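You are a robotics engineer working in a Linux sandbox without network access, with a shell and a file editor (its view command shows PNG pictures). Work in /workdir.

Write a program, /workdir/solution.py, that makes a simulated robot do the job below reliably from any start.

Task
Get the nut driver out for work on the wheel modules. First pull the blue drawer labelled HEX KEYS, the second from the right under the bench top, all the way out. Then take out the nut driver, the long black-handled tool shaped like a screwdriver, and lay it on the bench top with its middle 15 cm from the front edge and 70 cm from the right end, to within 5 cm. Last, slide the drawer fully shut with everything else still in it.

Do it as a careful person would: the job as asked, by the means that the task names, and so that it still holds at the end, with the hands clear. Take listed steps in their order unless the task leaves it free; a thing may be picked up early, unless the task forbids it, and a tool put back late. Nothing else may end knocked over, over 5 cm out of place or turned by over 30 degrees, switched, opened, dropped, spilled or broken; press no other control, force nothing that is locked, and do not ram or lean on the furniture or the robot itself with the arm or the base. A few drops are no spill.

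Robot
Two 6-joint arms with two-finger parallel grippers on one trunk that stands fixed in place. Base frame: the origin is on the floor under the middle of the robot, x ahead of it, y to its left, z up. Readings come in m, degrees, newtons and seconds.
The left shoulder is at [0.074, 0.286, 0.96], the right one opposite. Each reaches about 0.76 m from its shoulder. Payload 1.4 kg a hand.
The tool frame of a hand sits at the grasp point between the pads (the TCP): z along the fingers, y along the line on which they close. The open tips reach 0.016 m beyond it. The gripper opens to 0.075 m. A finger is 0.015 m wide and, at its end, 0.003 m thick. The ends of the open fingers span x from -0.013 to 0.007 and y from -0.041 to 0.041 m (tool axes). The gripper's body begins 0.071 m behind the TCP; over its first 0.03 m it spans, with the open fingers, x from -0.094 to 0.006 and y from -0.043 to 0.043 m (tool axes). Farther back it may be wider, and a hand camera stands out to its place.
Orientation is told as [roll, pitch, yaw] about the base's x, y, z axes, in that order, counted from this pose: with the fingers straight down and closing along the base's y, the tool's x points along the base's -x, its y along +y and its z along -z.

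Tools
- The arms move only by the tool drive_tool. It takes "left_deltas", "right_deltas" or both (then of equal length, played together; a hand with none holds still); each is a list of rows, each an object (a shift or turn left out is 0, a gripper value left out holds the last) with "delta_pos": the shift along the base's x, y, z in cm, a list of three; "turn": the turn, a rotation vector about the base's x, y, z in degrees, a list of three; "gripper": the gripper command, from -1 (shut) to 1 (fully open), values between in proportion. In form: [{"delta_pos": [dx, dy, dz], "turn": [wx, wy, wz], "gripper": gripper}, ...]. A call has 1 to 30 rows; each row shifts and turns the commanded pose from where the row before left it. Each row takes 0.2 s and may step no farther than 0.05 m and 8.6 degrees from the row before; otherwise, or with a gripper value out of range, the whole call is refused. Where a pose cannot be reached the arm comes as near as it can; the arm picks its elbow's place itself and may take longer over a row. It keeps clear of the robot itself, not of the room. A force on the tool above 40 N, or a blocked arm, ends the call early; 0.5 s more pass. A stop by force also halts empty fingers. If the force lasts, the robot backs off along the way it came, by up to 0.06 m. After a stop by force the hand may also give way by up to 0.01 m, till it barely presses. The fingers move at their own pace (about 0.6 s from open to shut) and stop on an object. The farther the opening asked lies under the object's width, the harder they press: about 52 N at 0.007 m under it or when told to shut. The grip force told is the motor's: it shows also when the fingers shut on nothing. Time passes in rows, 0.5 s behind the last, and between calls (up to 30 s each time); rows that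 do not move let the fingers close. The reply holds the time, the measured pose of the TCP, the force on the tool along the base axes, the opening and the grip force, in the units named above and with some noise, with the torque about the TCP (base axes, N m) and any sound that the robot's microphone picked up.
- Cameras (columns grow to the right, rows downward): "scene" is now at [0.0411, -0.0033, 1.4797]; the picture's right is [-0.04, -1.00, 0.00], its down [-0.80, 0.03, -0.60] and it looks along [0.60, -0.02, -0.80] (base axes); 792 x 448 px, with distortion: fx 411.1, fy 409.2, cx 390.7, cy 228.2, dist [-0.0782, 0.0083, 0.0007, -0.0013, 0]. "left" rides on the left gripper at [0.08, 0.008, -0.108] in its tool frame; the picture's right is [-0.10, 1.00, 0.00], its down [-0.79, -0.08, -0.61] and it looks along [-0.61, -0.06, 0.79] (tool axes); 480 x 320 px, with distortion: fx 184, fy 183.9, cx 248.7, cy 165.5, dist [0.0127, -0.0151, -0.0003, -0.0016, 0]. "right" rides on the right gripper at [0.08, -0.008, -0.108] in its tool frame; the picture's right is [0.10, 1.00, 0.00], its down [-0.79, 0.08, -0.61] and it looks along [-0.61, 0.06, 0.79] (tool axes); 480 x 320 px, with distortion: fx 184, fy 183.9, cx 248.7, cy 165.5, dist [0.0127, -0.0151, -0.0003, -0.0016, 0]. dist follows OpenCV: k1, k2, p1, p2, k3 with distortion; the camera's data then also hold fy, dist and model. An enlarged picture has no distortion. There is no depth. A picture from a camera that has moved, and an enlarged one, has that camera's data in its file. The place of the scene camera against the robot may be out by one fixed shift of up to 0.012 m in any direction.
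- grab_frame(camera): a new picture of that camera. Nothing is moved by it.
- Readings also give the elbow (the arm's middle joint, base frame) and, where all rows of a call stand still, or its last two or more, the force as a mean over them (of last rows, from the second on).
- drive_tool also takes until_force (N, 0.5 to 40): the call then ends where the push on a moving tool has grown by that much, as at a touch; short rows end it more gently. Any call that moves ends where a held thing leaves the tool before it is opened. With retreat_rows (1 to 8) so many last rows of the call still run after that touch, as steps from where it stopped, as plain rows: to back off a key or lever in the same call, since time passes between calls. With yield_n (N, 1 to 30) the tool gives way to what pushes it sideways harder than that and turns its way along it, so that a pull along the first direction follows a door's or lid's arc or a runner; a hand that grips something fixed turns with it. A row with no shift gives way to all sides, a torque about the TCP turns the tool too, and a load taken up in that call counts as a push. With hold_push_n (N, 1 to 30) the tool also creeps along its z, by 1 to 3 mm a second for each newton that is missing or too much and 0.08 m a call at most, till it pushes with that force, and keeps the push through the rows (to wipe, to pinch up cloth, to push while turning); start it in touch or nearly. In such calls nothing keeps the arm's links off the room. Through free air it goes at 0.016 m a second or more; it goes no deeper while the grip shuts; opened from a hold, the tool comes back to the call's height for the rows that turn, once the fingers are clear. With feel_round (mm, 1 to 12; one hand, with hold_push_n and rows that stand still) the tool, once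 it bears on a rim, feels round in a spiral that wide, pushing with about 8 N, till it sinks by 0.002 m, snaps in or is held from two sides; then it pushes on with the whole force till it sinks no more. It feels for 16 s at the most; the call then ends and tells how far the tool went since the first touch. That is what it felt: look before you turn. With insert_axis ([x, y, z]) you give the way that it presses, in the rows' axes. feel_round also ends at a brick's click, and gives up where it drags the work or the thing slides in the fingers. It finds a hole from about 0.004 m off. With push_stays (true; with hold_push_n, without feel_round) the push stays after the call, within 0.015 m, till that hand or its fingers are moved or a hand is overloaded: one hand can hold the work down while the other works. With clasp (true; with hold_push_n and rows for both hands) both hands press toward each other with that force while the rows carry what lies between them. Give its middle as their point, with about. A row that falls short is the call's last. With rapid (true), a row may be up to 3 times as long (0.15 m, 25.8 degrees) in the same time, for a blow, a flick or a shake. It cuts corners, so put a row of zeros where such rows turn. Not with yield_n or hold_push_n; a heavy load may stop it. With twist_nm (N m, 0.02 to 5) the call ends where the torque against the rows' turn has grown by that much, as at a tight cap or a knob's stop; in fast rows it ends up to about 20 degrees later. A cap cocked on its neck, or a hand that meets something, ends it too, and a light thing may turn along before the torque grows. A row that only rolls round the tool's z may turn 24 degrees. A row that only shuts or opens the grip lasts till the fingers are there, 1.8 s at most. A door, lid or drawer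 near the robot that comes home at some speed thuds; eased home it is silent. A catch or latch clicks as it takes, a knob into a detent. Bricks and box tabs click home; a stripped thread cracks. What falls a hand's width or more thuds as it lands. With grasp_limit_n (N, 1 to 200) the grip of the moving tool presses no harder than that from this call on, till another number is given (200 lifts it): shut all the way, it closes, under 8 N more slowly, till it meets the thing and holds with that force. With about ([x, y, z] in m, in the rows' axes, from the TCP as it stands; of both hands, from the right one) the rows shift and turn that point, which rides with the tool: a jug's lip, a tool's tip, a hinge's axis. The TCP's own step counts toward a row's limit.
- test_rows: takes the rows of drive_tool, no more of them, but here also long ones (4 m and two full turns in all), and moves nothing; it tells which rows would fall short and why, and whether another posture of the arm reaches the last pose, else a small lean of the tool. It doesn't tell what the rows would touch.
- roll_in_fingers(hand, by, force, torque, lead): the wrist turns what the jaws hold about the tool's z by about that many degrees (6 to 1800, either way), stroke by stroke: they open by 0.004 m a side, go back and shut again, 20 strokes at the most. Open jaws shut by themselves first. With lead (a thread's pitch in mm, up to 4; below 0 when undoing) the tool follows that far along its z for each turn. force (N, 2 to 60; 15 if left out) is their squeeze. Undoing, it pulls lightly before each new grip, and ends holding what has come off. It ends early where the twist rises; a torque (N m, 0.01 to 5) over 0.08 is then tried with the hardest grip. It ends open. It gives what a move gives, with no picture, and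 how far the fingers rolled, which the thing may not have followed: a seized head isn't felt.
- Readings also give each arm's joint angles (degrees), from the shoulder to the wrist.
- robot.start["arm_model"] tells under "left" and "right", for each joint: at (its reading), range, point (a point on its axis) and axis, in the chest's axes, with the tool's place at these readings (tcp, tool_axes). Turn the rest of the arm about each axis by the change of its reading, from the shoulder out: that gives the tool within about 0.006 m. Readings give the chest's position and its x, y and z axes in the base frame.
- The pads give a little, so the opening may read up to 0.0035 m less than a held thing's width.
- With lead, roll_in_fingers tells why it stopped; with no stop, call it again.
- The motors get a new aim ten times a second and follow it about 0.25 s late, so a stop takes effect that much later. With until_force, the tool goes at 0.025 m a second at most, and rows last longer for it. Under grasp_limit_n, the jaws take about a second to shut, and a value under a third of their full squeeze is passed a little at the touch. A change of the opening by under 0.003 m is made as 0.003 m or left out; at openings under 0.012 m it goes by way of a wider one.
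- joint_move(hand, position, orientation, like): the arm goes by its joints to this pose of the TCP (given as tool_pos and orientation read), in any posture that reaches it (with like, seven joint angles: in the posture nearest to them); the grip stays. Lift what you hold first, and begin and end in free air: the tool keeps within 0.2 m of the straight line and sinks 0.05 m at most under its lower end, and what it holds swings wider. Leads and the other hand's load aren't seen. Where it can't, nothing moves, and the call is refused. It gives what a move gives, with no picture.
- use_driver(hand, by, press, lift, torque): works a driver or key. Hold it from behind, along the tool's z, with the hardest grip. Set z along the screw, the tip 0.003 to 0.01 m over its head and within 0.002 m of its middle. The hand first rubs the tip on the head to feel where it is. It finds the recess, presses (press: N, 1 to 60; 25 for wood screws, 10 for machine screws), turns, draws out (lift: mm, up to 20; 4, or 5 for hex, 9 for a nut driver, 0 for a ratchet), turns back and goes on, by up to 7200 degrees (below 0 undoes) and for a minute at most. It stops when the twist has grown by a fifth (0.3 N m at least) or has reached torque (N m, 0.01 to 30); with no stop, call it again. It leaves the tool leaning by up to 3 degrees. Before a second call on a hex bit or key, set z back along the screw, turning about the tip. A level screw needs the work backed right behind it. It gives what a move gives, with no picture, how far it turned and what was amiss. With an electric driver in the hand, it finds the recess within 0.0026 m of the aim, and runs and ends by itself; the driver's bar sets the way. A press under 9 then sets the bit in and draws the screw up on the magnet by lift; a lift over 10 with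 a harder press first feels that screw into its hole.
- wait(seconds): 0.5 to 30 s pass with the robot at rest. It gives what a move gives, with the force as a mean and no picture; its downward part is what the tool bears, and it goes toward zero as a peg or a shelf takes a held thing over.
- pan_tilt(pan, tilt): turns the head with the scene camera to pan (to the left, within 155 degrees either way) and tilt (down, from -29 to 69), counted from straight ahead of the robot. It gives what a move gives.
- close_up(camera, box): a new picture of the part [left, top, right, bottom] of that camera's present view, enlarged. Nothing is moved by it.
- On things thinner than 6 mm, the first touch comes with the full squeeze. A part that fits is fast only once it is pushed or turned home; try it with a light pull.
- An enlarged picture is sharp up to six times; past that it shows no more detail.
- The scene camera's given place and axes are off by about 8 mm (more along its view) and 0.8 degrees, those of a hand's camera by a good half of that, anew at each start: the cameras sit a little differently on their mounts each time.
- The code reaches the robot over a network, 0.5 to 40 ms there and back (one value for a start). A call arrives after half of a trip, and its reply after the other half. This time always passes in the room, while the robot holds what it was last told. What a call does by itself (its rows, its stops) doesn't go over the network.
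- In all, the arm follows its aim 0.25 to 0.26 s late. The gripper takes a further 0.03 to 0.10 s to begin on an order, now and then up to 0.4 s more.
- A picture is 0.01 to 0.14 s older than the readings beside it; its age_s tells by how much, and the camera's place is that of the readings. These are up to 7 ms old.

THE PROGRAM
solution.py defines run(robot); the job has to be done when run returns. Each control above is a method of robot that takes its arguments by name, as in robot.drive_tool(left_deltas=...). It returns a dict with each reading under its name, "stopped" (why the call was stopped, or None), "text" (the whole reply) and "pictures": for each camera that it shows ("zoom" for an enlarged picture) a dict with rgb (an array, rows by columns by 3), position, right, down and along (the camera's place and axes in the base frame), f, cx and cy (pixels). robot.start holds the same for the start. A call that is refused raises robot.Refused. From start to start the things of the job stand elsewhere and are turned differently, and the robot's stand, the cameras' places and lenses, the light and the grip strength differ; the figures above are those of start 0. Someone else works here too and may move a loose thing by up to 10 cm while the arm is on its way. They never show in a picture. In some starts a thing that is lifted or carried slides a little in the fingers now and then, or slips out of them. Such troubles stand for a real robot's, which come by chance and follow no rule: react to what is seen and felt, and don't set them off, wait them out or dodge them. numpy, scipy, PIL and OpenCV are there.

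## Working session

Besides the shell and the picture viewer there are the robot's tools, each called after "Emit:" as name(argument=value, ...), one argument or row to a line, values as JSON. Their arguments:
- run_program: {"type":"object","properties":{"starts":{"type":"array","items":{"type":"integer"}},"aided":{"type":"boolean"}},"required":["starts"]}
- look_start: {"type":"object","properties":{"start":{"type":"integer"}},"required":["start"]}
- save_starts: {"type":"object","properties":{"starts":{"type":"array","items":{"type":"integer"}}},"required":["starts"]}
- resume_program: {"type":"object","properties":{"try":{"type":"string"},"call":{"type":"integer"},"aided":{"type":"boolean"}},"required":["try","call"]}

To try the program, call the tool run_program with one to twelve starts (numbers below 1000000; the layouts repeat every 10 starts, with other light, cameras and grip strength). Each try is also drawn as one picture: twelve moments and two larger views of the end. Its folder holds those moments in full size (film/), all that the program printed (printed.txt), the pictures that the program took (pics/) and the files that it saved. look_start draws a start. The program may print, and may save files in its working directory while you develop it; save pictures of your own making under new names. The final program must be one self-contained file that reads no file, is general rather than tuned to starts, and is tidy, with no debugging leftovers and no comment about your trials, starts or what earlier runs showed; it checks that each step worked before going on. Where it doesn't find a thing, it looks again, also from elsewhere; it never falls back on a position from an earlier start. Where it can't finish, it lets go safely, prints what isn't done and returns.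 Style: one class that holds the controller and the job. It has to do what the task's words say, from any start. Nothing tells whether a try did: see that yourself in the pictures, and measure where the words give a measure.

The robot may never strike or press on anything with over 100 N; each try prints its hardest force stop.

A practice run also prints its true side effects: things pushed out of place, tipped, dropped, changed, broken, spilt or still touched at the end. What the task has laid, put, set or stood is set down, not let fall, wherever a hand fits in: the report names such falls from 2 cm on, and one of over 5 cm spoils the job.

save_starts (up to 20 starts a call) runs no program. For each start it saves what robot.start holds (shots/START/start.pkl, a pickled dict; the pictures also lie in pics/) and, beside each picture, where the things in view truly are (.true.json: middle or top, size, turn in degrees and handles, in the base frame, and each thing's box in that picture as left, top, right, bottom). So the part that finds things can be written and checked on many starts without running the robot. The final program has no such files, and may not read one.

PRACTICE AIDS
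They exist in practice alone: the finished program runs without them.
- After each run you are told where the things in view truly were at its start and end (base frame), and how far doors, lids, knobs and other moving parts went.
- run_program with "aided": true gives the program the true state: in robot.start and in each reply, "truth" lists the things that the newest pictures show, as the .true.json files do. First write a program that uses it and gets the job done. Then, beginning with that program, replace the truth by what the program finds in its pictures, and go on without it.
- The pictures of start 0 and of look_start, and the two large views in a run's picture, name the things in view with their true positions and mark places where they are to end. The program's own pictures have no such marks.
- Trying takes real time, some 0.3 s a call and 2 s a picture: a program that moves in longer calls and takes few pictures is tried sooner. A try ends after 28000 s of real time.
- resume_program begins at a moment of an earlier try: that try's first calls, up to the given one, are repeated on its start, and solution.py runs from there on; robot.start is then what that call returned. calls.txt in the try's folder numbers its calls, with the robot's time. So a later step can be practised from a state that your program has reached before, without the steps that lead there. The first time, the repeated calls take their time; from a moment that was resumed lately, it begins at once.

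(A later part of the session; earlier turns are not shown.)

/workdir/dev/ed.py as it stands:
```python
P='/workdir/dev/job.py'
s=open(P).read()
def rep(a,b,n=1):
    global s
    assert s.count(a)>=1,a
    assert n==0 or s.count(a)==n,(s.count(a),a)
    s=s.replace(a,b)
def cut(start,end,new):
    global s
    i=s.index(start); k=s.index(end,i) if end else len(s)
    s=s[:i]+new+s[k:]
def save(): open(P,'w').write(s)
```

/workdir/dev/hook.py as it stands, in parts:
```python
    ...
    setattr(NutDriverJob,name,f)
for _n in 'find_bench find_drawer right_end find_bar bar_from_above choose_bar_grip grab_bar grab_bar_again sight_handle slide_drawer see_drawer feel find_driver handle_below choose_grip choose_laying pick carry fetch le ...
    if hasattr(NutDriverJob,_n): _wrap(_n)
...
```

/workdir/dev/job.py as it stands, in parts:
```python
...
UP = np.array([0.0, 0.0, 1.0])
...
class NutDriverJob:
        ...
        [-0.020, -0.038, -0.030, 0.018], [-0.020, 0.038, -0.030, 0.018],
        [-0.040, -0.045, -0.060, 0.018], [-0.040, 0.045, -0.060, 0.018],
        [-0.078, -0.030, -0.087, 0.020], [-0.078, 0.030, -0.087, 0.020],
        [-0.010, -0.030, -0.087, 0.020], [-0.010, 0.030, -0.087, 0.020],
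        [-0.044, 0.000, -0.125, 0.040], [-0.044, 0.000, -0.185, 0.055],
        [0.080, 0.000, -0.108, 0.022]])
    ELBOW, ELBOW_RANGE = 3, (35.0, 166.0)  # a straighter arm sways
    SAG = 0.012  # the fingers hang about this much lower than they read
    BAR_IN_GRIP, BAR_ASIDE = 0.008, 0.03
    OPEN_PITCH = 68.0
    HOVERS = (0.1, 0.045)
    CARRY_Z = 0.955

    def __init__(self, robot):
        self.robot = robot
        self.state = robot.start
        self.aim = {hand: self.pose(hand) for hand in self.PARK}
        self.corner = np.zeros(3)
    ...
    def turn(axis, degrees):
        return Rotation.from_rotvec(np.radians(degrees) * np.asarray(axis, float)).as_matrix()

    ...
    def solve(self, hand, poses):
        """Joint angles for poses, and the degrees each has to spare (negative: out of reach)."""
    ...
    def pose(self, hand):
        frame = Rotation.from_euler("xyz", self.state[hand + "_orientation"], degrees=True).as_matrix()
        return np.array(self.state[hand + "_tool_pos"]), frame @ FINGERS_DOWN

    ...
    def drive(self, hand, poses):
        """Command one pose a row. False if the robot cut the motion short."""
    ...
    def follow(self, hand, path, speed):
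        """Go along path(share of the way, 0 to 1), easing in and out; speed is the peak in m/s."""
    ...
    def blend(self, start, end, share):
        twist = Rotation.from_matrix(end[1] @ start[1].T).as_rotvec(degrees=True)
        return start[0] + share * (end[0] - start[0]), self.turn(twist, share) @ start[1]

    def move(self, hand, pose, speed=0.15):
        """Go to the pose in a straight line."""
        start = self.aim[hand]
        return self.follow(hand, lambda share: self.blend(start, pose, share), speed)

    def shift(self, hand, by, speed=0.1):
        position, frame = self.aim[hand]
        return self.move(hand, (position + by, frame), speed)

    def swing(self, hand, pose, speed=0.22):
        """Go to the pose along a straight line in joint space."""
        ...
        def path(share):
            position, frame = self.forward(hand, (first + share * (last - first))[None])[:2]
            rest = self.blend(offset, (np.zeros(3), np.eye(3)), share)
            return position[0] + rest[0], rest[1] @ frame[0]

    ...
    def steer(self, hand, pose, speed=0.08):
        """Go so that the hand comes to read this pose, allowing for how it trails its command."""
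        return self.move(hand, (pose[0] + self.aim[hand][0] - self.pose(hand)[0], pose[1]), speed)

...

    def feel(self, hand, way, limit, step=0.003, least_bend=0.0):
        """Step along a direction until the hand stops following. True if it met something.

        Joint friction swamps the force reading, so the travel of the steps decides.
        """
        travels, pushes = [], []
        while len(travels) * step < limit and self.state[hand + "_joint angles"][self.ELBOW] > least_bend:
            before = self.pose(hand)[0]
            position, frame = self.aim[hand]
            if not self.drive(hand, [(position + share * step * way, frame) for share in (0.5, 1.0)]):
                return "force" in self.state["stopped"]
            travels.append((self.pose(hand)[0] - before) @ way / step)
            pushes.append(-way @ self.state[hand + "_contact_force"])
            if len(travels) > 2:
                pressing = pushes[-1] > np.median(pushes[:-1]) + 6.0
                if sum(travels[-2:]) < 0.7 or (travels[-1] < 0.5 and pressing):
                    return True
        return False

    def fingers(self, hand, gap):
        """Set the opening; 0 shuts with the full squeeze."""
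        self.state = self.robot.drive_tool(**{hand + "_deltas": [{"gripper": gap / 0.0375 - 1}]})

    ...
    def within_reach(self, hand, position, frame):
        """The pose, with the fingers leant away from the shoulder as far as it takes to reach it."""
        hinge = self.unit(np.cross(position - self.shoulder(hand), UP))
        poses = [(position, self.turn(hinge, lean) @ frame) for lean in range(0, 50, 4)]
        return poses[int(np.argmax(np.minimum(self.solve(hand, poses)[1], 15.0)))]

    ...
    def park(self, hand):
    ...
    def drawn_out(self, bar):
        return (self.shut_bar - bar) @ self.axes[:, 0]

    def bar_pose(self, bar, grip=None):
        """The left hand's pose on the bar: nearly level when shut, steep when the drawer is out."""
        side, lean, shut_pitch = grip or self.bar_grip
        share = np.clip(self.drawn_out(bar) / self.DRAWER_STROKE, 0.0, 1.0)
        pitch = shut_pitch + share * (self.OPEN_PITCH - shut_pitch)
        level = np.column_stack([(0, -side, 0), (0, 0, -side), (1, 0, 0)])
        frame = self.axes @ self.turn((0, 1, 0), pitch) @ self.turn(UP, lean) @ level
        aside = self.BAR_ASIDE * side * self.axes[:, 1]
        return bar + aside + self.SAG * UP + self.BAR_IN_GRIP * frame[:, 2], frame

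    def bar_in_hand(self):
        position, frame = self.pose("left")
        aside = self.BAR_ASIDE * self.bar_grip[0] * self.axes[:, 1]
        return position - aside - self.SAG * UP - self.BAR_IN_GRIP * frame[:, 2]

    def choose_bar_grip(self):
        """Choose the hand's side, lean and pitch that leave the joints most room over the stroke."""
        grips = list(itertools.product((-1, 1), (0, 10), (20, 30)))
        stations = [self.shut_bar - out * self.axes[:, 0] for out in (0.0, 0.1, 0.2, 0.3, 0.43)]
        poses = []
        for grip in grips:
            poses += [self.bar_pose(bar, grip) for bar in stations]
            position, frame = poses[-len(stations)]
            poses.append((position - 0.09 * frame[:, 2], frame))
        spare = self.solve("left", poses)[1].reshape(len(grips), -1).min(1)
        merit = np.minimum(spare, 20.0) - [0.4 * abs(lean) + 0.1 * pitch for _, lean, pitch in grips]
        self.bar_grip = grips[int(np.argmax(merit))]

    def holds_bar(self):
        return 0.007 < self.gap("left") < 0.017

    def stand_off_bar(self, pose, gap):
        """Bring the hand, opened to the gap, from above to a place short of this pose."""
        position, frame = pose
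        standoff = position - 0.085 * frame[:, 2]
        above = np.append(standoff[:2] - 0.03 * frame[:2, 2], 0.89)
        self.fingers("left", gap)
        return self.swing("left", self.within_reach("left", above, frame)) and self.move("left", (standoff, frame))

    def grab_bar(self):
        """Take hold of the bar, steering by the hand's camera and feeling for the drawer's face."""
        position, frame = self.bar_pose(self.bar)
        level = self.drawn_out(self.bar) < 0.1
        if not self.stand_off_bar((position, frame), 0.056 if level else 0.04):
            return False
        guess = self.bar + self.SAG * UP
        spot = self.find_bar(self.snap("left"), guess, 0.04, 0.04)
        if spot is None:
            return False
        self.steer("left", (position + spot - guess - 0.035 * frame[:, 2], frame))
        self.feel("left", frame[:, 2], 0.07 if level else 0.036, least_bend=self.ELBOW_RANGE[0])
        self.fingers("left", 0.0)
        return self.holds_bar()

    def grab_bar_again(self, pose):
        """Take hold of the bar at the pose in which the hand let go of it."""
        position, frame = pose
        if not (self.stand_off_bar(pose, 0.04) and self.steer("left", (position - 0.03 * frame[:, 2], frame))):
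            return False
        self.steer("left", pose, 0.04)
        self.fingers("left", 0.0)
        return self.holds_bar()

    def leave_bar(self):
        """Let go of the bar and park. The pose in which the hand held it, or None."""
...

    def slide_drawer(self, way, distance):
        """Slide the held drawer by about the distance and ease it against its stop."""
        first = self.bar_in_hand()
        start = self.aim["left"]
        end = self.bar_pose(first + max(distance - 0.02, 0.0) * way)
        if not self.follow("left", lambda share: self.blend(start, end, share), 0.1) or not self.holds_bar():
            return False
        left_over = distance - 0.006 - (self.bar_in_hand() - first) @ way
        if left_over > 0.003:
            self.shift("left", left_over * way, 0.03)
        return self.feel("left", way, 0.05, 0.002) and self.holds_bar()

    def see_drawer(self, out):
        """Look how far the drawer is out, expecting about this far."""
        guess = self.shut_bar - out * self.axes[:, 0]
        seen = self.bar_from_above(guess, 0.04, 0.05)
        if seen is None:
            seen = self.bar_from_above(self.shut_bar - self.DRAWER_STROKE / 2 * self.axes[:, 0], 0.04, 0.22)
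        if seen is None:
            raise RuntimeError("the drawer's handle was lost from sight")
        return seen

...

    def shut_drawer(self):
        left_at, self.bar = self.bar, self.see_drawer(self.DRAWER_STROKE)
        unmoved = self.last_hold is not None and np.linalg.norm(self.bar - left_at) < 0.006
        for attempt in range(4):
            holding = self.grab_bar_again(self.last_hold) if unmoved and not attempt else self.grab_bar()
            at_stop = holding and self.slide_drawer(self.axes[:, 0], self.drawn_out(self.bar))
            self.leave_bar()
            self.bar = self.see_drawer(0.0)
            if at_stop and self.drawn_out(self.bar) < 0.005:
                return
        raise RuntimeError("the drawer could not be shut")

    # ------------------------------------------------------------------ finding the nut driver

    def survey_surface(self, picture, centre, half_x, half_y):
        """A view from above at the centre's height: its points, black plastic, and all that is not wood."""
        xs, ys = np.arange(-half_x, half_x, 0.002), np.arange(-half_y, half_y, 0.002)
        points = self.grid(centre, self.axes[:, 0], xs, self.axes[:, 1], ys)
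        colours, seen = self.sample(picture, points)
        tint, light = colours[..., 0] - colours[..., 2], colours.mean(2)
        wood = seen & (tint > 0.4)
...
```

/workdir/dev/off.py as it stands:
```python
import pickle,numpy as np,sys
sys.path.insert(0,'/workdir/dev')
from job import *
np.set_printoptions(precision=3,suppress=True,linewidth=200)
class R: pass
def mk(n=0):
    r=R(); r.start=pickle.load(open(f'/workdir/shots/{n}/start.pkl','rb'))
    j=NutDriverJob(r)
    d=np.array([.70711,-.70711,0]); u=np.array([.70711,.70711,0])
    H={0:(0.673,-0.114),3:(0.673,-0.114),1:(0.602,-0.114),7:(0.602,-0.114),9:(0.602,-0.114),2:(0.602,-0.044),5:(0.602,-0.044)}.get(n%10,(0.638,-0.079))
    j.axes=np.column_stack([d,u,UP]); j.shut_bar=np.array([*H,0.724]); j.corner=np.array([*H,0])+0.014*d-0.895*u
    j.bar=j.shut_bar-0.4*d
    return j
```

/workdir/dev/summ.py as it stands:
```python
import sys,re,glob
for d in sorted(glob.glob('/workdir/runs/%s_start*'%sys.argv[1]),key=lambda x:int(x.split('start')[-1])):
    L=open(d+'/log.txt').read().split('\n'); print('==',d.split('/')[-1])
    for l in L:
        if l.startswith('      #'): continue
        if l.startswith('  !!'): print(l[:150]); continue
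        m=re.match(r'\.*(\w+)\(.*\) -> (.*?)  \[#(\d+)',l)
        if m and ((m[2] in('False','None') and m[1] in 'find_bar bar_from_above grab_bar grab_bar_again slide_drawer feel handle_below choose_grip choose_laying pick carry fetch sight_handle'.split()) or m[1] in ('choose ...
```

View /workdir/runs/013_start4/film.png

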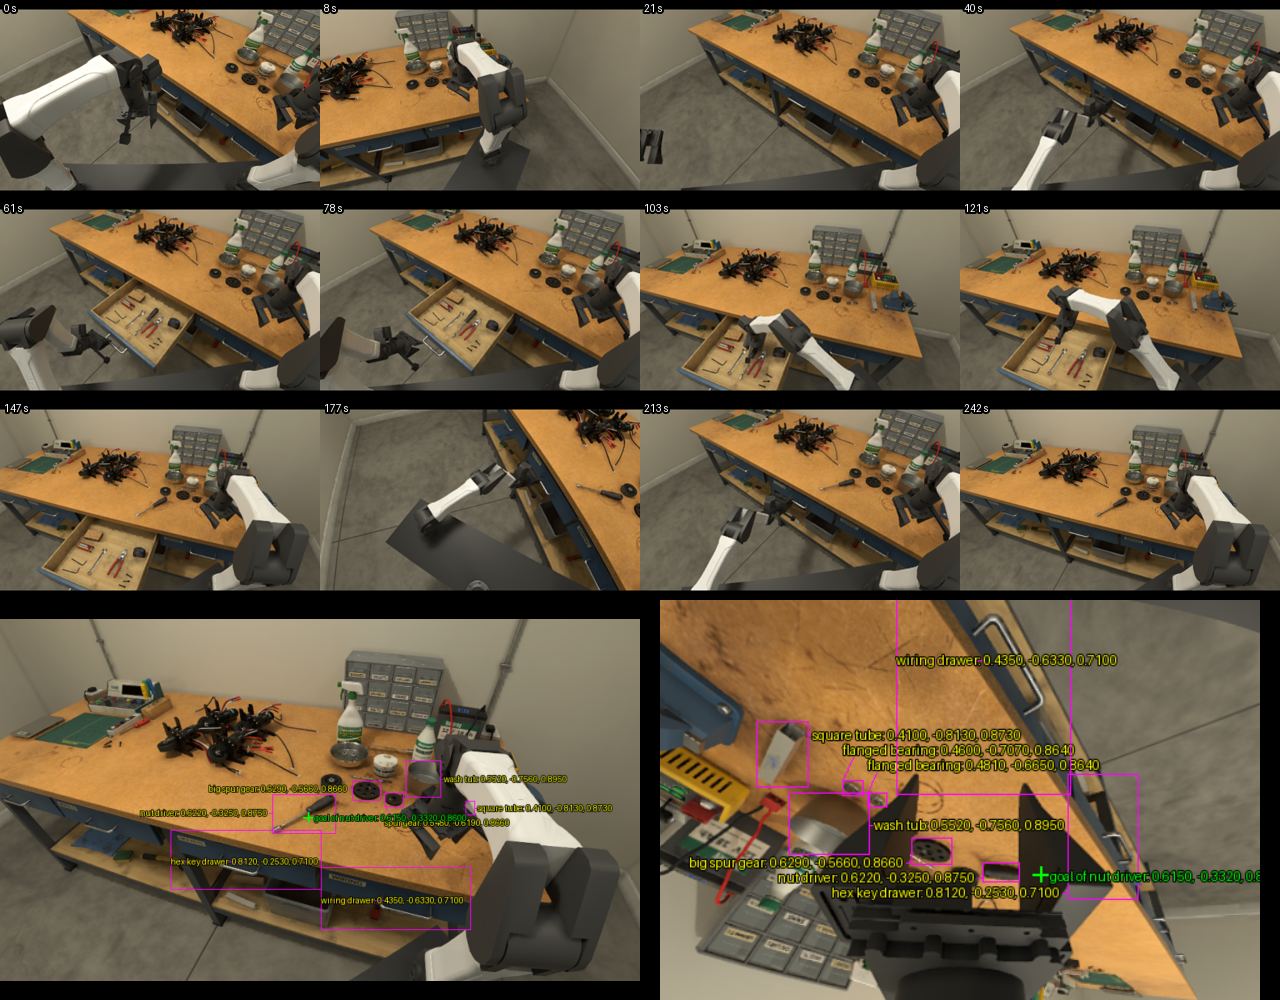

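```bash
cd /workdir; cp dev/job.py dev/job_v2.py; cat > /tmp/e.py <<'E'
import sys; sys.path.insert(0,'dev')
import ed
from ed import rep,cut,save
cut('    def feel(self','    def fingers(','''    def feel(self, hand, way, limit, step=0.003, least_bend=0.0, least_push=-np.inf):
        """Step along a direction until the hand stops following. True if it met something.

        Joint friction swamps the force reading, so the travel of the steps decides. The steps end
        at the elbow's least bend, and go on against whatever resists with less than the least push.
        """
        travels, pushes = [], []
        while len(travels) * step < limit and self.state[hand + "_joint angles"][self.ELBOW] > least_bend:
            before = self.pose(hand)[0]
            position, frame = self.aim[hand]
            if not self.drive(hand, [(position + share * step * way, frame) for share in (0.5, 1.0)]):
                return "force" in self.state["stopped"]
            travels.append((self.pose(hand)[0] - before) @ way / step)
            pushes.append(-way @ self.state[hand + "_contact_force"])
            if len(travels) > 2 and pushes[-1] > least_push:
                pressing = pushes[-1] > np.median(pushes[:-1]) + 6.0
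                if sum(travels[-2:]) < 0.7 or (travels[-1] < 0.5 and pressing):
                    return True
        return False

''')
cut('    def bar_pose(','    def bar_in_hand(','''    def facing_bench(self, side, lean, pitch):
        """Axes of a hand that points into the bench, leant left and pitched down, with jaws over each other."""
        level = np.column_stack([(0, -side, 0), (0, 0, -side), (1, 0, 0)])
        return self.axes @ self.turn((0, 1, 0), pitch) @ self.turn(UP, lean) @ level

    def bar_pose(self, bar, grip=None):
        """The left hand's pose on the bar: nearly level when shut, steep when the drawer is out."""
        side, lean = grip or self.bar_grip
        share = np.clip(self.drawn_out(bar) / self.DRAWER_STROKE, 0.0, 1.0)
        frame = self.facing_bench(side, lean, self.SHUT_PITCH + share * (self.OPEN_PITCH - self.SHUT_PITCH))
        aside = self.BAR_ASIDE * side * self.axes[:, 1]
        return bar + aside + self.SAG * UP + self.BAR_IN_GRIP * frame[:, 2], frame

''')
cut('    def choose_bar_grip(','    def holds_bar(','''    def choose_bar_grip(self):
        """Choose the hand's side and lean that leave the joints most room over the stroke."""
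        grips = list(itertools.product((-1, 1), (0, 10)))
        stations = [self.shut_bar - out * self.axes[:, 0] for out in (-0.02, 0.1, 0.2, 0.3, 0.43)]
        poses = [self.bar_pose(bar, grip) for grip in grips for bar in stations]
        spare = self.solve("left", poses)[1].reshape(len(grips), -1).min(1)
        merit = np.minimum(spare, 20.0) - [0.4 * lean for _, lean in grips]
        self.bar_grip = grips[int(np.argmax(merit))]

''')
cut('    def stand_off_bar(','    def grab_bar(','''    def stand_off(self, hand, pose, gap):
        """Bring the hand, opened to the gap, from above to a place short of this pose."""
        position, frame = pose
        standoff = position - 0.085 * frame[:, 2]
        above = np.append(standoff[:2] - 0.03 * frame[:2, 2], self.TOP_Z + 0.05)
        self.fingers(hand, gap)
        return self.swing(hand, self.within_reach(hand, above, frame)) and self.move(hand, (standoff, frame))

''')
rep('self.stand_off_bar((position','self.stand_off("left", (position')
rep('self.stand_off_bar(pose, 0.04)','self.stand_off("left", pose, 0.04)')
rep('    OPEN_PITCH = 68.0','    SHUT_PITCH, OPEN_PITCH = 20.0, 68.0')
cut('    def slide_drawer(','    def see_drawer(','''    def slide_drawer(self, way, distance, least_bend=0.0):
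        """Slide the held drawer by about the distance and ease it against its stop."""
        first = self.bar_in_hand()
        start = self.aim["left"]
        end = self.bar_pose(first + max(distance - 0.025, 0.0) * way)
        if not self.follow("left", lambda share: self.blend(start, end, share), 0.1) or not self.holds_bar():
            return False
        left_over = distance - 0.014 - (self.bar_in_hand() - first) @ way
        if left_over > 0.003:
            self.shift("left", left_over * way, 0.03)
        return self.feel("left", way, 0.06, 0.002, least_bend) and self.holds_bar()

    def press_drawer(self):
        """Push the nearly shut drawer home with the right hand's fingertips on its face."""
        inward = self.axes[:, 0]
        spot = self.bar + self.axes @ (self.DRAWER_FACE, -self.DRAWER_WIDTH / 4, self.SAG)
        frames = [self.facing_bench(side, lean, self.SHUT_PITCH) for side in (-1, 1) for lean in (0, 20)]
        poses = [(spot - self.FINGERTIP * frame[:, 2], frame) for frame in frames]
        position, frame = poses[int(np.argmax(self.solve("right", poses)[1]))]
        at_stop = (self.stand_off("right", (position, frame), 0.0)
                   and self.steer("right", (position - 0.025 * inward, frame))
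                   and self.feel("right", inward, self.drawn_out(self.bar) + 0.07, 0.002, least_push=22.0))
        self.shift("right", -0.08 * inward)
        self.park("right")
        self.fingers("right", 0.075)
        return at_stop

''')
rep('    BAR_IN_GRIP, BAR_ASIDE','    FINGERTIP = 0.016\n    BAR_IN_GRIP, BAR_ASIDE')
cut('    def shut_drawer(','    # ------------------------------------------------------------------ finding the nut','''    def shut_drawer(self):
        """Slide the drawer in by its bar; what the left arm cannot reach, the right hand presses home."""
        left_at, self.bar = self.bar, self.see_drawer(self.DRAWER_STROKE)
        unmoved = self.last_hold is not None and np.linalg.norm(self.bar - left_at) < 0.006
        for attempt in range(6):
            out = self.drawn_out(self.bar)
            if out < 0.05:
                at_stop = self.press_drawer()
            else:
                holding = self.grab_bar_again(self.last_hold) if unmoved and not attempt else self.grab_bar()
                at_stop = holding and self.slide_drawer(self.axes[:, 0], out, self.ELBOW_RANGE[0] + 5.0)
                self.leave_bar()
            self.bar = self.see_drawer(0.0)
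            if at_stop and self.drawn_out(self.bar) < 0.004:
                return
        raise RuntimeError("the drawer could not be shut")

''')
save()
E
python3 /tmp/e.py; sed -i 's/slide_drawer see_drawer/slide_drawer press_drawer see_drawer/' dev/hook.py; sed -i 's/slide_drawer feel/slide_drawer press_drawer feel/' dev/summ.py
python3 - <<'E'
import sys; sys.path.insert(0,'/workdir/dev')
from off import *
for n in (0,1,2,4):
    j=mk(n); j.choose_bar_grip(); print(n,j.bar_grip)
E
cat dev/job.py dev/hook.py > solution.py; grep -h '^out' runs/01[03]_start*/log.txt | paste - - 
```

```text
0 (-1, 0)
1 (1, 10)
2 (1, 0)
4 (-1, 0)
out 0.40228946840749524	out 0.4022894262286783
out -0.0003347207171024583	out 0.4
out 0.4	out 8.416011581602254e-18
out 0.40197201765252916	out 0.4019720420502856
out 9.753848955490657e-17	out 0.40028760107245276
out 0.4002875967240609	out 0.0017456794529792773
out 0.4020274502471755	out 0.40202746696865477
out 0.007052185441259888	out 0.0023573356415362563
out 0.4	out 0.4
out 1.5974117818117295e-17	out 0.4
out 0.4	out 7.501802032647548e-18
out 0.4	out 0.4
out -1.0408340855860843e-16	out 0.39602133869547984
out 0.39602133869547984	out 1.0143687653338257e-17
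out 0.39594315051954454	out 0.3959431503500231
out -1.000612668733138e-17	
```

Emit:
run_program(
  starts=[4,10,13,11,18,16],
  aided=true,
)

```text
start 4: the program ran to its end; ended at 216 s after 156 calls; force stops 2, the hardest at 40 N; side effects: none; picture: runs/014_start4/film.png
truly, at the start (base frame, m): hex key drawer middle [0.814, -0.255, 0.71], slid to 0.0 (shut 0.0, open 0.4); workbench right end top [0.424, -0.594, 0.86], turned -135.0 degrees; flanged bearing middle [0.481, -0.665, 0.864], turned -55.0 degrees; flanged bearing middle [0.46, -0.707, 0.864], turned -35.0 degrees; spur gear middle [0.548, -0.619, 0.866], turned 173.0 degrees; wiring drawer middle [0.435, -0.633, 0.71], slid to 0.0 (shut 0.0, open 0.4); square tube middle [0.41, -0.813, 0.873], turned -133.0 degrees; big spur gear middle [0.629, -0.566, 0.866], turned 9.0 degrees; wash tub middle [0.552, -0.756, 0.895], turned -135.0 degrees
truly, at the end (base frame, m): hex key drawer middle [0.813, -0.254, 0.71], slid to 0.0005 (shut 0.0, open 0.4); nut driver middle [0.622, -0.323, 0.875], turned 100.0 degrees; flanged bearing middle [0.481, -0.665, 0.864], turned -55.0 degrees; flanged bearing middle [0.46, -0.707, 0.864], turned -35.0 degrees; spur gear middle [0.548, -0.619, 0.866], turned 173.0 degrees; wiring drawer middle [0.435, -0.633, 0.71], slid to 0.0 (shut 0.0, open 0.4); square tube middle [0.41, -0.813, 0.873], turned -133.0 degrees; big spur gear middle [0.629, -0.566, 0.866], turned 9.0 degrees; wash tub middle [0.552, -0.756, 0.895], turned -135.0 degrees
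truly, parts that move: hex key drawer slides from 0 (shut) to 400 (open) mm: 0 at the start, 0 to 400 on the way, 0.5 at the end; wiring drawer slides from 0 (shut) to 400 (open) mm: 0 at the start, 0 to 0 on the way, 0 at the end
Done: the nut driver lies in its place and the drawer is shut.

start 10: the program ran to its end; ended at 439 s after 310 calls; force stops 0; side effects: none; picture: runs/014_start10/film.png
truly, at the start (base frame, m): hex key drawer middle [0.849, -0.29, 0.71], slid to 0.0 (shut 0.0, open 0.4); workbench right end top [0.46, -0.629, 0.86], turned -135.0 degrees; flanged bearing middle [0.516, -0.7, 0.864], turned -55.0 degrees; flanged bearing middle [0.495, -0.742, 0.864], turned -35.0 degrees; spur gear middle [0.583, -0.654, 0.866], turned 173.0 degrees; wiring drawer middle [0.471, -0.668, 0.71], slid to 0.0 (shut 0.0, open 0.4); square tube middle [0.446, -0.848, 0.873], turned -133.0 degrees
truly, at the end (base frame, m): hex key drawer middle [0.849, -0.29, 0.71], slid to -0.0 (shut 0.0, open 0.4); nut driver middle [0.655, -0.372, 0.875], turned 48.0 degrees; flanged bearing middle [0.516, -0.7, 0.864], turned -55.0 degrees; flanged bearing middle [0.495, -0.742, 0.864], turned -35.0 degrees; spur gear middle [0.583, -0.654, 0.866], turned 173.0 degrees; wiring drawer middle [0.471, -0.668, 0.71], slid to 0.0 (shut 0.0, open 0.4); square tube middle [0.446, -0.848, 0.873], turned -133.0 degrees
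truly, parts that move: hex key drawer slides from 0 (shut) to 400 (open) mm: 0 at the start, 0 to 400 on the way, -0 at the end; wiring drawer slides from 0 (shut) to 400 (open) mm: 0 at the start, 0 to 0 on the way, 0 at the end
Done: the nut driver lies in its place and the drawer is shut.

start 13: the program ran to its end; ended at 236 s after 164 calls; force stops 0; side effects: none; picture: runs/014_start13/film.png
truly, at the start (base frame, m): hex key drawer middle [0.849, -0.29, 0.71], slid to 0.0 (shut 0.0, open 0.4); workbench right end top [0.46, -0.629, 0.86], turned -135.0 degrees
truly, at the end (base frame, m): hex key drawer middle [0.849, -0.29, 0.71], slid to -0.0 (shut 0.0, open 0.4); nut driver middle [0.639, -0.385, 0.875], turned 61.0 degrees; flanged bearing middle [0.516, -0.7, 0.864], turned -55.0 degrees; flanged bearing middle [0.495, -0.742, 0.864], turned -35.0 degrees; spur gear middle [0.583, -0.654, 0.866], turned 173.0 degrees; wiring drawer middle [0.471, -0.668, 0.71], slid to 0.0 (shut 0.0, open 0.4); square tube middle [0.446, -0.848, 0.873], turned -133.0 degrees
truly, parts that move: hex key drawer slides from 0 (shut) to 400 (open) mm: 0 at the start, 0 to 400 on the way, -0 at the end; wiring drawer slides from 0 (shut) to 400 (open) mm: 0 at the start, 0 to 0 on the way, 0 at the end
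Done: the nut driver lies in its place and the drawer is shut.

start 11: the program ran to its end; ended at 298 s after 224 calls; force stops 1, the hardest at 40 N; side effects: none; picture: runs/014_start11/film.png
truly, at the start (base frame, m): hex key drawer middle [0.778, -0.29, 0.71], slid to 0.0 (shut 0.0, open 0.4); workbench right end top [0.389, -0.629, 0.86], turned -135.0 degrees
truly, at the end (base frame, m): hex key drawer middle [0.778, -0.29, 0.71], slid to 0.0003 (shut 0.0, open 0.4); nut driver middle [0.57, -0.381, 0.875], turned 77.0 degrees; workbench right end top [0.389, -0.629, 0.86], turned -135.0 degrees; flanged bearing middle [0.446, -0.7, 0.864], turned -55.0 degrees; flanged bearing middle [0.424, -0.742, 0.864], turned -35.0 degrees; spur gear middle [0.513, -0.654, 0.866], turned 173.0 degrees; wiring drawer middle [0.4, -0.668, 0.71], slid to 0.0 (shut 0.0, open 0.4); big spur gear middle [0.594, -0.601, 0.866], turned 9.0 degrees; square tube middle [0.375, -0.848, 0.873], turned -133.0 degrees; wash tub middle [0.516, -0.792, 0.895], turned -135.0 degrees
truly, parts that move: hex key drawer slides from 0 (shut) to 400 (open) mm: 0 at the start, 0 to 400 on the way, 0.3 at the end; wiring drawer slides from 0 (shut) to 400 (open) mm: 0 at the start, 0 to 0 on the way, 0 at the end; module four wheel turns from 0 (shut) to 360 (open) degrees: -0 at the start, -0 to -0 on the way, -0 at the end; module four steering fork turns from 0 (shut) to 360 (open) degrees: 42 at the start, 42 to 42 on the way, 42 at the end
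Done: the nut driver lies in its place and the drawer is shut.

start 18: the program ran to its end; ended at 434 s after 306 calls; force stops 1, the hardest at 40 N; side effects: none; picture: runs/014_start18/film.png
truly, at the start (base frame, m): hex key drawer middle [0.813, -0.255, 0.71], slid to 0.0 (shut 0.0, open 0.4); workbench right end top [0.424, -0.594, 0.86], turned -135.0 degrees
truly, at the end (base frame, m): hex key drawer middle [0.813, -0.255, 0.71], slid to 0.0002 (shut 0.0, open 0.4); workbench right end top [0.424, -0.594, 0.86], turned -135.0 degrees; flanged bearing middle [0.481, -0.665, 0.864], turned -55.0 degrees; flanged bearing middle [0.46, -0.707, 0.864], turned -35.0 degrees; spur gear middle [0.548, -0.619, 0.866], turned 173.0 degrees; wiring drawer middle [0.435, -0.633, 0.71], slid to 0.0 (shut 0.0, open 0.4); square tube middle [0.41, -0.813, 0.873], turned -133.0 degrees; big spur gear middle [0.629, -0.566, 0.866], turned 9.0 degrees; wash tub middle [0.552, -0.757, 0.895], turned -135.0 degrees
truly, parts that move: hex key drawer slides from 0 (shut) to 400 (open) mm: 0 at the start, 0 to 400 on the way, 0.2 at the end; wiring drawer slides from 0 (shut) to 400 (open) mm: 0 at the start, 0 to 0 on the way, 0 at the end
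Not done: laying out the nut driver (the nut driver could not be laid in its place).

start 16: the program ran to its end; ended at 217 s after 150 calls; force stops 1, the hardest at 40 N; side effects: none; picture: runs/014_start16/film.png
truly, at the start (base frame, m): hex key drawer middle [0.814, -0.255, 0.71], slid to 0.0 (shut 0.0, open 0.4); workbench right end top [0.424, -0.594, 0.86], turned -135.0 degrees
truly, at the end (base frame, m): hex key drawer middle [0.813, -0.254, 0.71], slid to 0.0003 (shut 0.0, open 0.4); nut driver middle [0.617, -0.327, 0.875], turned -88.0 degrees; flanged bearing middle [0.481, -0.665, 0.864], turned -55.0 degrees; flanged bearing middle [0.46, -0.707, 0.864], turned -35.0 degrees; spur gear middle [0.548, -0.619, 0.866], turned 173.0 degrees; wiring drawer middle [0.435, -0.633, 0.71], slid to 0.0 (shut 0.0, open 0.4); square tube middle [0.41, -0.813, 0.873], turned -133.0 degrees; big spur gear middle [0.629, -0.566, 0.866], turned 9.0 degrees; wash tub middle [0.552, -0.756, 0.895], turned -135.0 degrees
truly, parts that move: hex key drawer slides from 0 (shut) to 400 (open) mm: 0 at the start, 0 to 400 on the way, 0.3 at the end; wiring drawer slides from 0 (shut) to 400 (open) mm: 0 at the start, 0 to 0 on the way, 0 at the end
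Done: the nut driver lies in its place and the drawer is shut.
```

```bash
cd /workdir; python3 dev/summ.py 014 | cut -c1-140
```

```text
== 014_start4
  !! #43 stopped in row 2 (left hand): the force on the tool passed its limit at 40 N (the readings are from after the stop); the commanded 
   choose_grip (1,10,-15) #75
   choose_laying ([-0.258  0.966  0.   ],-30) #77
  !! #147 stopped in row 2 (left hand): the force on the tool passed its limit at 40 N (the readings are from after the stop); the commanded
== 014_start10
   feel False #28
   choose_grip (-1,0,15) #48
   choose_laying ([0.709 0.705 0.   ],-35) #50
  !! #74 stopped in row 8 (right hand): the held thing left the tool; the commanded pose is now the measured one | stopped
   carry False #74
   fetch False #78
   choose_grip (-1,10,20) #86
   choose_laying ([-0.503 -0.864  0.   ],25) #88
  !! #109 stopped in row 7 (right hand): the held thing left the tool; the commanded pose is now the measured one | stopped
   carry False #109
   fetch False #113
   choose_grip (-1,0,20) #121
   choose_laying ([0.709 0.705 0.   ],-35) #123
  !! #144 stopped in row 4 (right hand): the held thing left the tool; the commanded pose is now the measured one | stopped
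   carry False #144
   fetch False #148
   choose_grip (-1,0,15) #156
   choose_laying ([0.709 0.705 0.   ],-35) #158
   choose_grip (-1,-10,-25) #198
   choose_laying ([0.709 0.705 0.   ],-30) #200
   feel False #250
   slide_drawer False #250
== 014_start11
   choose_grip (1,10,-5) #54
   choose_laying ([0.254 0.967 0.   ],-15) #56
   handle_below None #78
   pick None #78
   fetch False #82
   choose_grip (1,10,-5) #86
   choose_laying ([0.254 0.967 0.   ],-15) #88
   handle_below None #110
   pick None #110
   fetch False #114
   choose_grip (1,10,-5) #118
   choose_laying ([0.254 0.967 0.   ],-15) #120
   handle_below None #141
   pick None #141
   fetch False #145
   choose_grip (1,10,-5) #149
   choose_laying ([0.254 0.967 0.   ],-15) #151
  !! #213 heard: thud 
  !! #215 stopped in row 2 (left hand): the force on the tool passed its limit at 40 N (the readings are from after the stop); the commanded
== 014_start13
   feel False #25
   choose_grip (1,10,-20) #48
   choose_laying ([0.504 0.864 0.   ],-30) #50
   feel False #109
   slide_drawer False #109
== 014_start16
   choose_grip (1,0,10) #57
   choose_laying ([ 0.006 -1.     0.   ],25) #59
   handle_below None #76
   pick None #76
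   fetch False #80
   choose_grip (-1,0,10) #84
   choose_laying ([ 0.006 -1.     0.   ],25) #86
  !! #141 stopped in row 2 (left hand): the force on the tool passed its limit at 40 N (the readings are from after the stop); the commanded
== 014_start18
  !! #36 stopped in row 2 (left hand): the force on the tool passed its limit at 40 N (the readings are from after the stop); the commanded 
   choose_grip (-1,0,10) #45
   choose_laying ([ 0.002 -1.     0.   ],25) #47
   handle_below None #67
   pick None #67
   fetch False #71
   choose_grip (-1,0,10) #75
   choose_laying ([ 0.002 -1.     0.   ],25) #77
   handle_below None #96
   pick None #96
   fetch False #100
   choose_grip (-1,0,10) #104
   choose_laying ([ 0.002 -1.     0.   ],25) #106
   handle_below None #126
   pick None #126
   fetch False #130
   choose_grip (-1,0,10) #134
   choose_laying ([ 0.002 -1.     0.   ],25) #136
   handle_below None #156
   pick None #156
   fetch False #160
   choose_grip (-1,0,10) #164
   choose_laying ([ 0.002 -1.     0.   ],25) #166
   handle_below None #186
   pick None #186
   fetch False #190
   choose_grip (-1,0,10) #194
   choose_laying ([ 0.002 -1.     0.   ],25) #196
   handle_below None #216
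   pick None #216
   fetch False #220
   choose_grip (-1,0,10) #224
   choose_laying ([ 0.002 -1.     0.   ],25) #226
   handle_below None #247
   pick None #247
   fetch False #251
   choose_grip (-1,0,10) #255
   choose_laying ([ 0.002 -1.     0.   ],25) #257
   handle_below None #277
   pick None #277
   fetch False #281
  !! #298 heard: thud 
```

View /workdir/runs/014_start18/film.png

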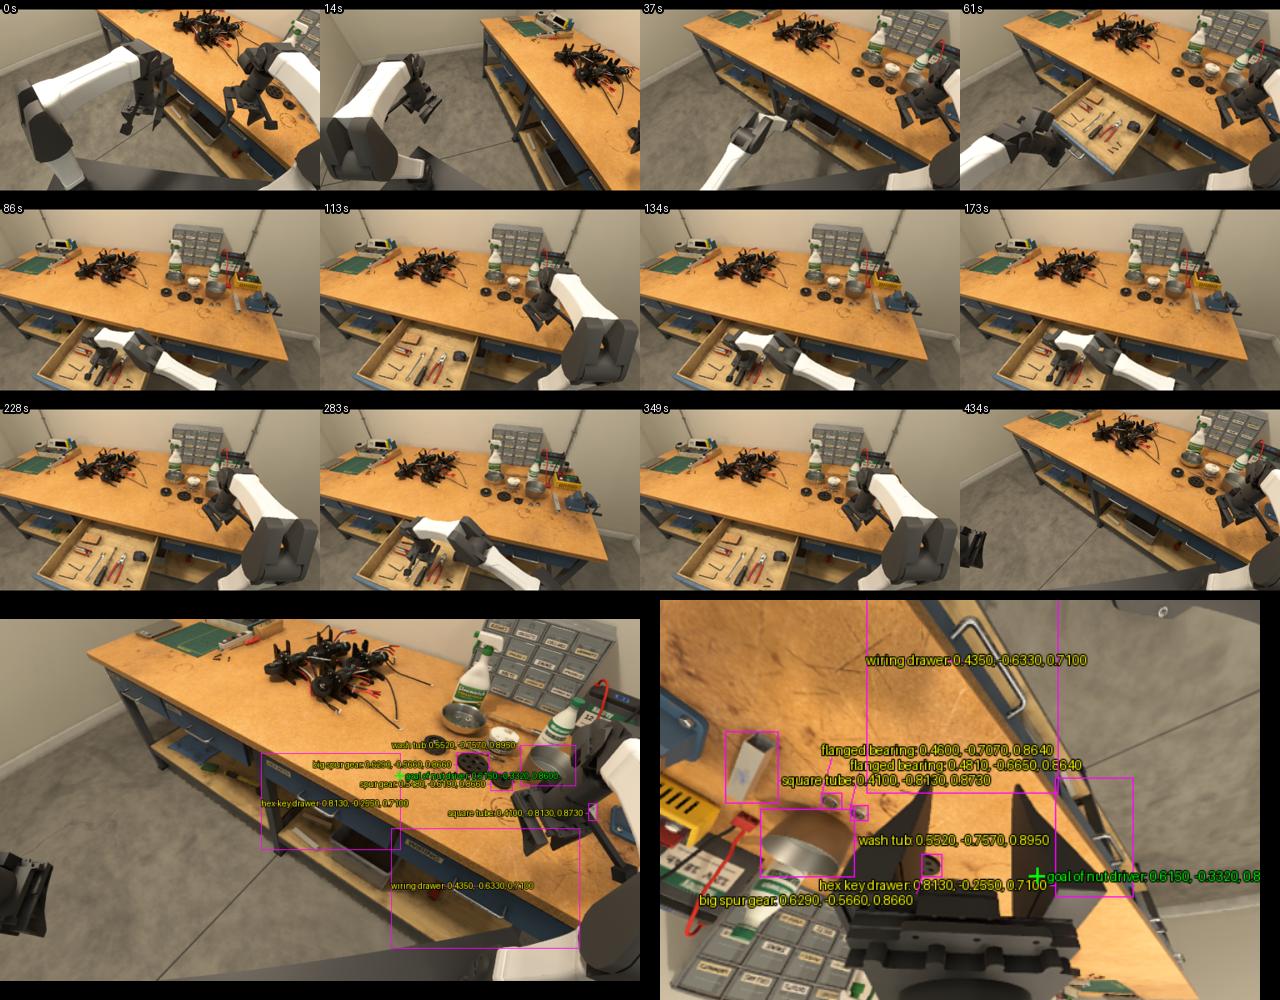

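```bash
cd /workdir; cat dev/mont.py; ls runs/014_start18/pics | head -40; awk '/choose_laying/{f=1} f{print} /let_go/{if(f){exit}}' runs/014_start18/log.txt | cut -c1-200
```

```text
import sys
from PIL import Image
out=sys.argv[1]; cols=int(sys.argv[2]); fs=sys.argv[3:]
ims=[Image.open(f).convert('RGB') for f in fs]
w=max(i.width for i in ims); h=max(i.height for i in ims)
rows=(len(ims)+cols-1)//cols
W=Image.new('RGB',(w*cols,h*rows))
for k,i in enumerate(ims): W.paste(i,((k%cols)*w,(k//cols)*h))
W.save(out)
000_left.json
000_left.png
000_right.json
000_right.png
000_scene.json
000_scene.png
005_scene.json
005_scene.png
007_scene.json
007_scene.png
010_scene.json
010_scene.png
012_scene.json
012_scene.png
016_zoom.json
016_zoom.png
018_zoom.json
018_zoom.png
023_left.json
023_left.png
052_zoom.json
052_zoom.png
054_zoom.json
054_zoom.png
057_zoom.json
057_zoom.png
062_right.json
062_right.png
064_right.json
064_right.png
080_right.json
080_right.png
088_zoom.json
088_zoom.png
090_zoom.json
090_zoom.png
093_zoom.json
093_zoom.png
098_right.json
098_right.png
..choose_laying(right,(-1,0,10),[ 0.722 -0.692 -0.   ],[ 0.614 -0.336  0.875]) -> ([ 0.002 -1.     0.   ],25)  [#47 0.5s]
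      #48 t74.0 r n1 [0.2489, -0.4792, 1.0184] [-10.7, -11.4, 1.1] F [-0.8, -0.7, -0.3] g 0.075 q [-37  -9   0 104  69  92 -37]
      #49 t79.3 r n23 [0.4499, 0.0477, 0.9577] [18.8, -0.9, -43.8] F [4.5, 3.3, 2.9] g 0.075 q [36 43  0 53 65 88 80]
      #50 t81.4 r n8 [0.4495, 0.0511, 0.8249] [11.1, 0.1, -43.6] F [-8.2, -6.5, 0.5] g 0.075 q [37 55  0 60 54 88 80]
      truth driver [0.506, 0.025, 0.704] [[0.457, 0.072, 0.704]] -44.0 0
      #51 grab_frame {'camera': 'right'}
....handle_below(right,[0.455 0.069 0.716],[ 0.722 -0.692 -0.   ],0.060) -> ([0.474 0.081 0.716],[ 0.693 -0.721 -0.   ])  [#51 0.2s]
      #52 t83.0 r n4 [0.4751, 0.0695, 0.7715] [11.3, 0.2, -45.8] F [-1.8, -2.2, 0.7] g 0.075 q [37 68  0 47 54 88 83]
      truth driver [0.506, 0.025, 0.704] [[0.457, 0.072, 0.704]] -44.0 0
      #53 grab_frame {'camera': 'right'}
....handle_below(right,[0.474 0.081 0.716],[ 0.693 -0.721 -0.   ],0.025) -> ([0.472 0.081 0.716],[ 0.706 -0.708 -0.   ])  [#53 0.2s]
...sight_handle(right,[0.455 0.069 0.704],[ 0.722 -0.692 -0.   ],(-1,0,10)) -> ([0.47  0.081 0.704],[ 0.706 -0.708 -0.   ])  [#53 0.5s]
      #54 t84.1 r n1 [0.4744, 0.069, 0.7703] [10.9, 0.1, -46.0] F [-2.9, -1.6, 0.6] g 0.054 q [37 69  0 46 54 88 83]
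      #55 t85.8 r n5 [0.4752, 0.071, 0.7461] [11.1, 0.1, -45.4] F [-11.4, -8.8, 1.6] g 0.054 q [37 72  0 46 51 88 82]
      #56 t86.7 r n2 [0.4754, 0.0711, 0.7403] [10.8, 0.1, -45.4] F [-7.1, -4.9, 1.2] g 0.054 q [37 72  0 46 51 88 82]
      #57 t87.6 r n2 [0.4766, 0.0722, 0.738] [11.0, 0.1, -45.4] F [-7.3, -5.9, 1.4] g 0.054 q [37 73  0 45 51 88 82]
      #58 t88.6 r n2 [0.4765, 0.0727, 0.7352] [10.9, 0.1, -45.4] F [-2.9, -2.4, 1.6] g 0.054 q [37 74  0 44 51 88 82]
      #59 t89.5 r n2 [0.477, 0.0723, 0.7323] [10.8, 0.1, -45.4] F [2.4, 0.8, 0.3] g 0.054 q [37 74  0 44 51 88 82]
      #60 t90.4 r n2 [0.4764, 0.0725, 0.7303] [10.7, 0.1, -45.4] F [-4.1, -3.4, 0.9] g 0.054 q [37 74  0 44 51 88 82]
      #61 t91.4 r n2 [0.4769, 0.0727, 0.7254] [10.7, 0.1, -45.4] F [0.3, -0.8, 1.0] g 0.054 q [37 75  0 44 51 88 82]
      #62 t92.3 r n2 [0.4764, 0.0719, 0.7234] [10.5, 0.1, -45.3] F [-6.8, -5.2, 1.9] g 0.054 q [37 76  0 44 50 88 82]
      #63 t93.2 r n2 [0.4766, 0.0723, 0.7188] [10.5, 0.1, -45.4] F [-7.2, -6.0, 2.1] g 0.054 q [37 76  0 43 50 88 82]
      #64 t94.2 r n2 [0.4774, 0.0735, 0.7169] [10.7, 0.1, -45.3] F [-7.8, -5.5, 2.1] g 0.054 q [37 77  0 43 50 88 82]
      #65 t95.1 r n2 [0.4786, 0.0745, 0.717] [10.7, 0.1, -45.3] F [-6.4, -5.7, 2.9] g 0.054 q [37 77  0 42 51 88 82]
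      #66 t96.1 r n2 [0.4792, 0.0753, 0.7169] [10.7, 0.1, -45.3] F [-3.2, -2.9, 3.2] g 0.054 q [37 78  0 40 51 88 82]
...feel(right,[ 0.123  0.123 -0.985],0.050) -> True  [#66 0.1s]
      truth driver [0.506, 0.025, 0.704] [[0.457, 0.072, 0.704]] -44.0 0
      #67 grab_frame {'camera': 'right'}
...handle_below(right,[0.473 0.083 0.711],[ 0.706 -0.708 -0.   ],0.035) -> None  [#67 0.1s]
..pick(right,[0.455 0.069 0.704],[ 0.722 -0.692 -0.   ],(-1,0,10)) -> None  [#67 0.7s]
      #68 t96.9 r n1 [0.4792, 0.0753, 0.7169] [10.7, 0.1, -45.3] F [-4.8, -4.9, 4.5] g 0.054 q [37 78  0 40 51 88 82]
      #69 t98.5 r n5 [0.4722, 0.0685, 0.7539] [10.0, 0.2, -45.3] F [7.2, 5.9, -0.9] g 0.054 q [37 71  0 45 54 88 82]
      #70 t101.4 r n11 [0.4717, 0.0681, 0.941] [25.0, -1.0, -45.2] F [-3.3, -2.0, -3.1] g 0.054 q [36 44  0 58 54 87 82]
      #71 t106.9 r n24 [0.2521, -0.4787, 1.0173] [-10.6, -11.8, 1.0] F [4.1, -2.8, 2.9] g 0.054 q [-36  -9   0 104  69  91 -36]
...park(right) -> None  [#71 0.3s]
..let_go(right) -> None  [#71 0.3s]
```

```bash
cd /workdir; cat > dev/third.py <<'E'
import sys,glob,json,re,os
import numpy as np
from PIL import Image
# list the right-hand pictures of a run folder in order, with the log's verdict
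def pics(d):
    fs=sorted(f for f in glob.glob(d+'/pics/*_right.png') if not os.path.basename(f).startswith('000'))
    L=[l for l in open(d+'/log.txt') if re.match(r'\.*handle_below',l)]
    return list(zip(fs,L))
if __name__=='__main__':
    for d in sys.argv[1:]:
        for f,l in pics(d):
            if '0.035) ->' in l: print(f,l.split('->')[1].strip()[:70])
E
python3 dev/third.py runs/014_start* | head -60; python3 dev/mont.py m1.png 3 $(python3 dev/third.py runs/014_start18 | head -2 | cut -d' ' -f1) $(python3 dev/third.py runs/014_start11 | cut -d' ' -f1) $(python3 dev/third.py runs/014_start16 | cut -d' ' -f1) $(python3 dev/third.py runs/014_start10 | head -1| cut -d' ' -f1)
```

```text
runs/014_start10/pics/087_right.png ([0.498 0.034 0.711],[ 0.729 -0.685 -0.   ])  [#71 0.1s]
runs/014_start10/pics/115_right.png ([0.463 0.066 0.714],[ 0.86  -0.511 -0.   ])  [#106 0.2s]
runs/014_start10/pics/153_right.png ([0.449 0.078 0.714],[ 0.816 -0.579  0.   ])  [#141 0.2s]
runs/014_start10/pics/184_right.png ([0.436 0.065 0.711],[ 0.887 -0.462 -0.   ])  [#177 0.2s]
runs/014_start10/pics/208_right.png ([ 0.603 -0.454  0.888],[ 0.726  0.688 -0.   ])  [#218 0.1s]
runs/014_start11/pics/093_right.png None  [#78 0.2s]
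runs/014_start11/pics/131_right.png None  [#110 0.1s]
runs/014_start11/pics/165_right.png None  [#141 0.2s]
runs/014_start11/pics/201_right.png ([ 0.517 -0.054  0.702],[-0.844  0.536  0.   ])  [#173 0.1s]
runs/014_start13/pics/086_right.png ([ 0.566 -0.047  0.706],[-0.69   0.724  0.   ])  [#72 0.1s]
runs/014_start16/pics/090_right.png None  [#76 0.1s]
runs/014_start16/pics/122_right.png ([0.456 0.064 0.72 ],[ 0.537 -0.844 -0.   ])  [#103 0.2s]
runs/014_start18/pics/080_right.png None  [#67 0.1s]
runs/014_start18/pics/115_right.png None  [#96 0.2s]
runs/014_start18/pics/149_right.png None  [#126 0.2s]
runs/014_start18/pics/182_right.png None  [#156 0.1s]
runs/014_start18/pics/215_right.png None  [#186 0.2s]
runs/014_start18/pics/247_right.png None  [#216 0.1s]
runs/014_start18/pics/281_right.png None  [#247 0.1s]
runs/014_start18/pics/313_right.png None  [#277 0.2s]
runs/014_start4/pics/116_right.png ([ 0.559 -0.032  0.709],[-0.855  0.518  0.   ])  [#98 0.1s]
```

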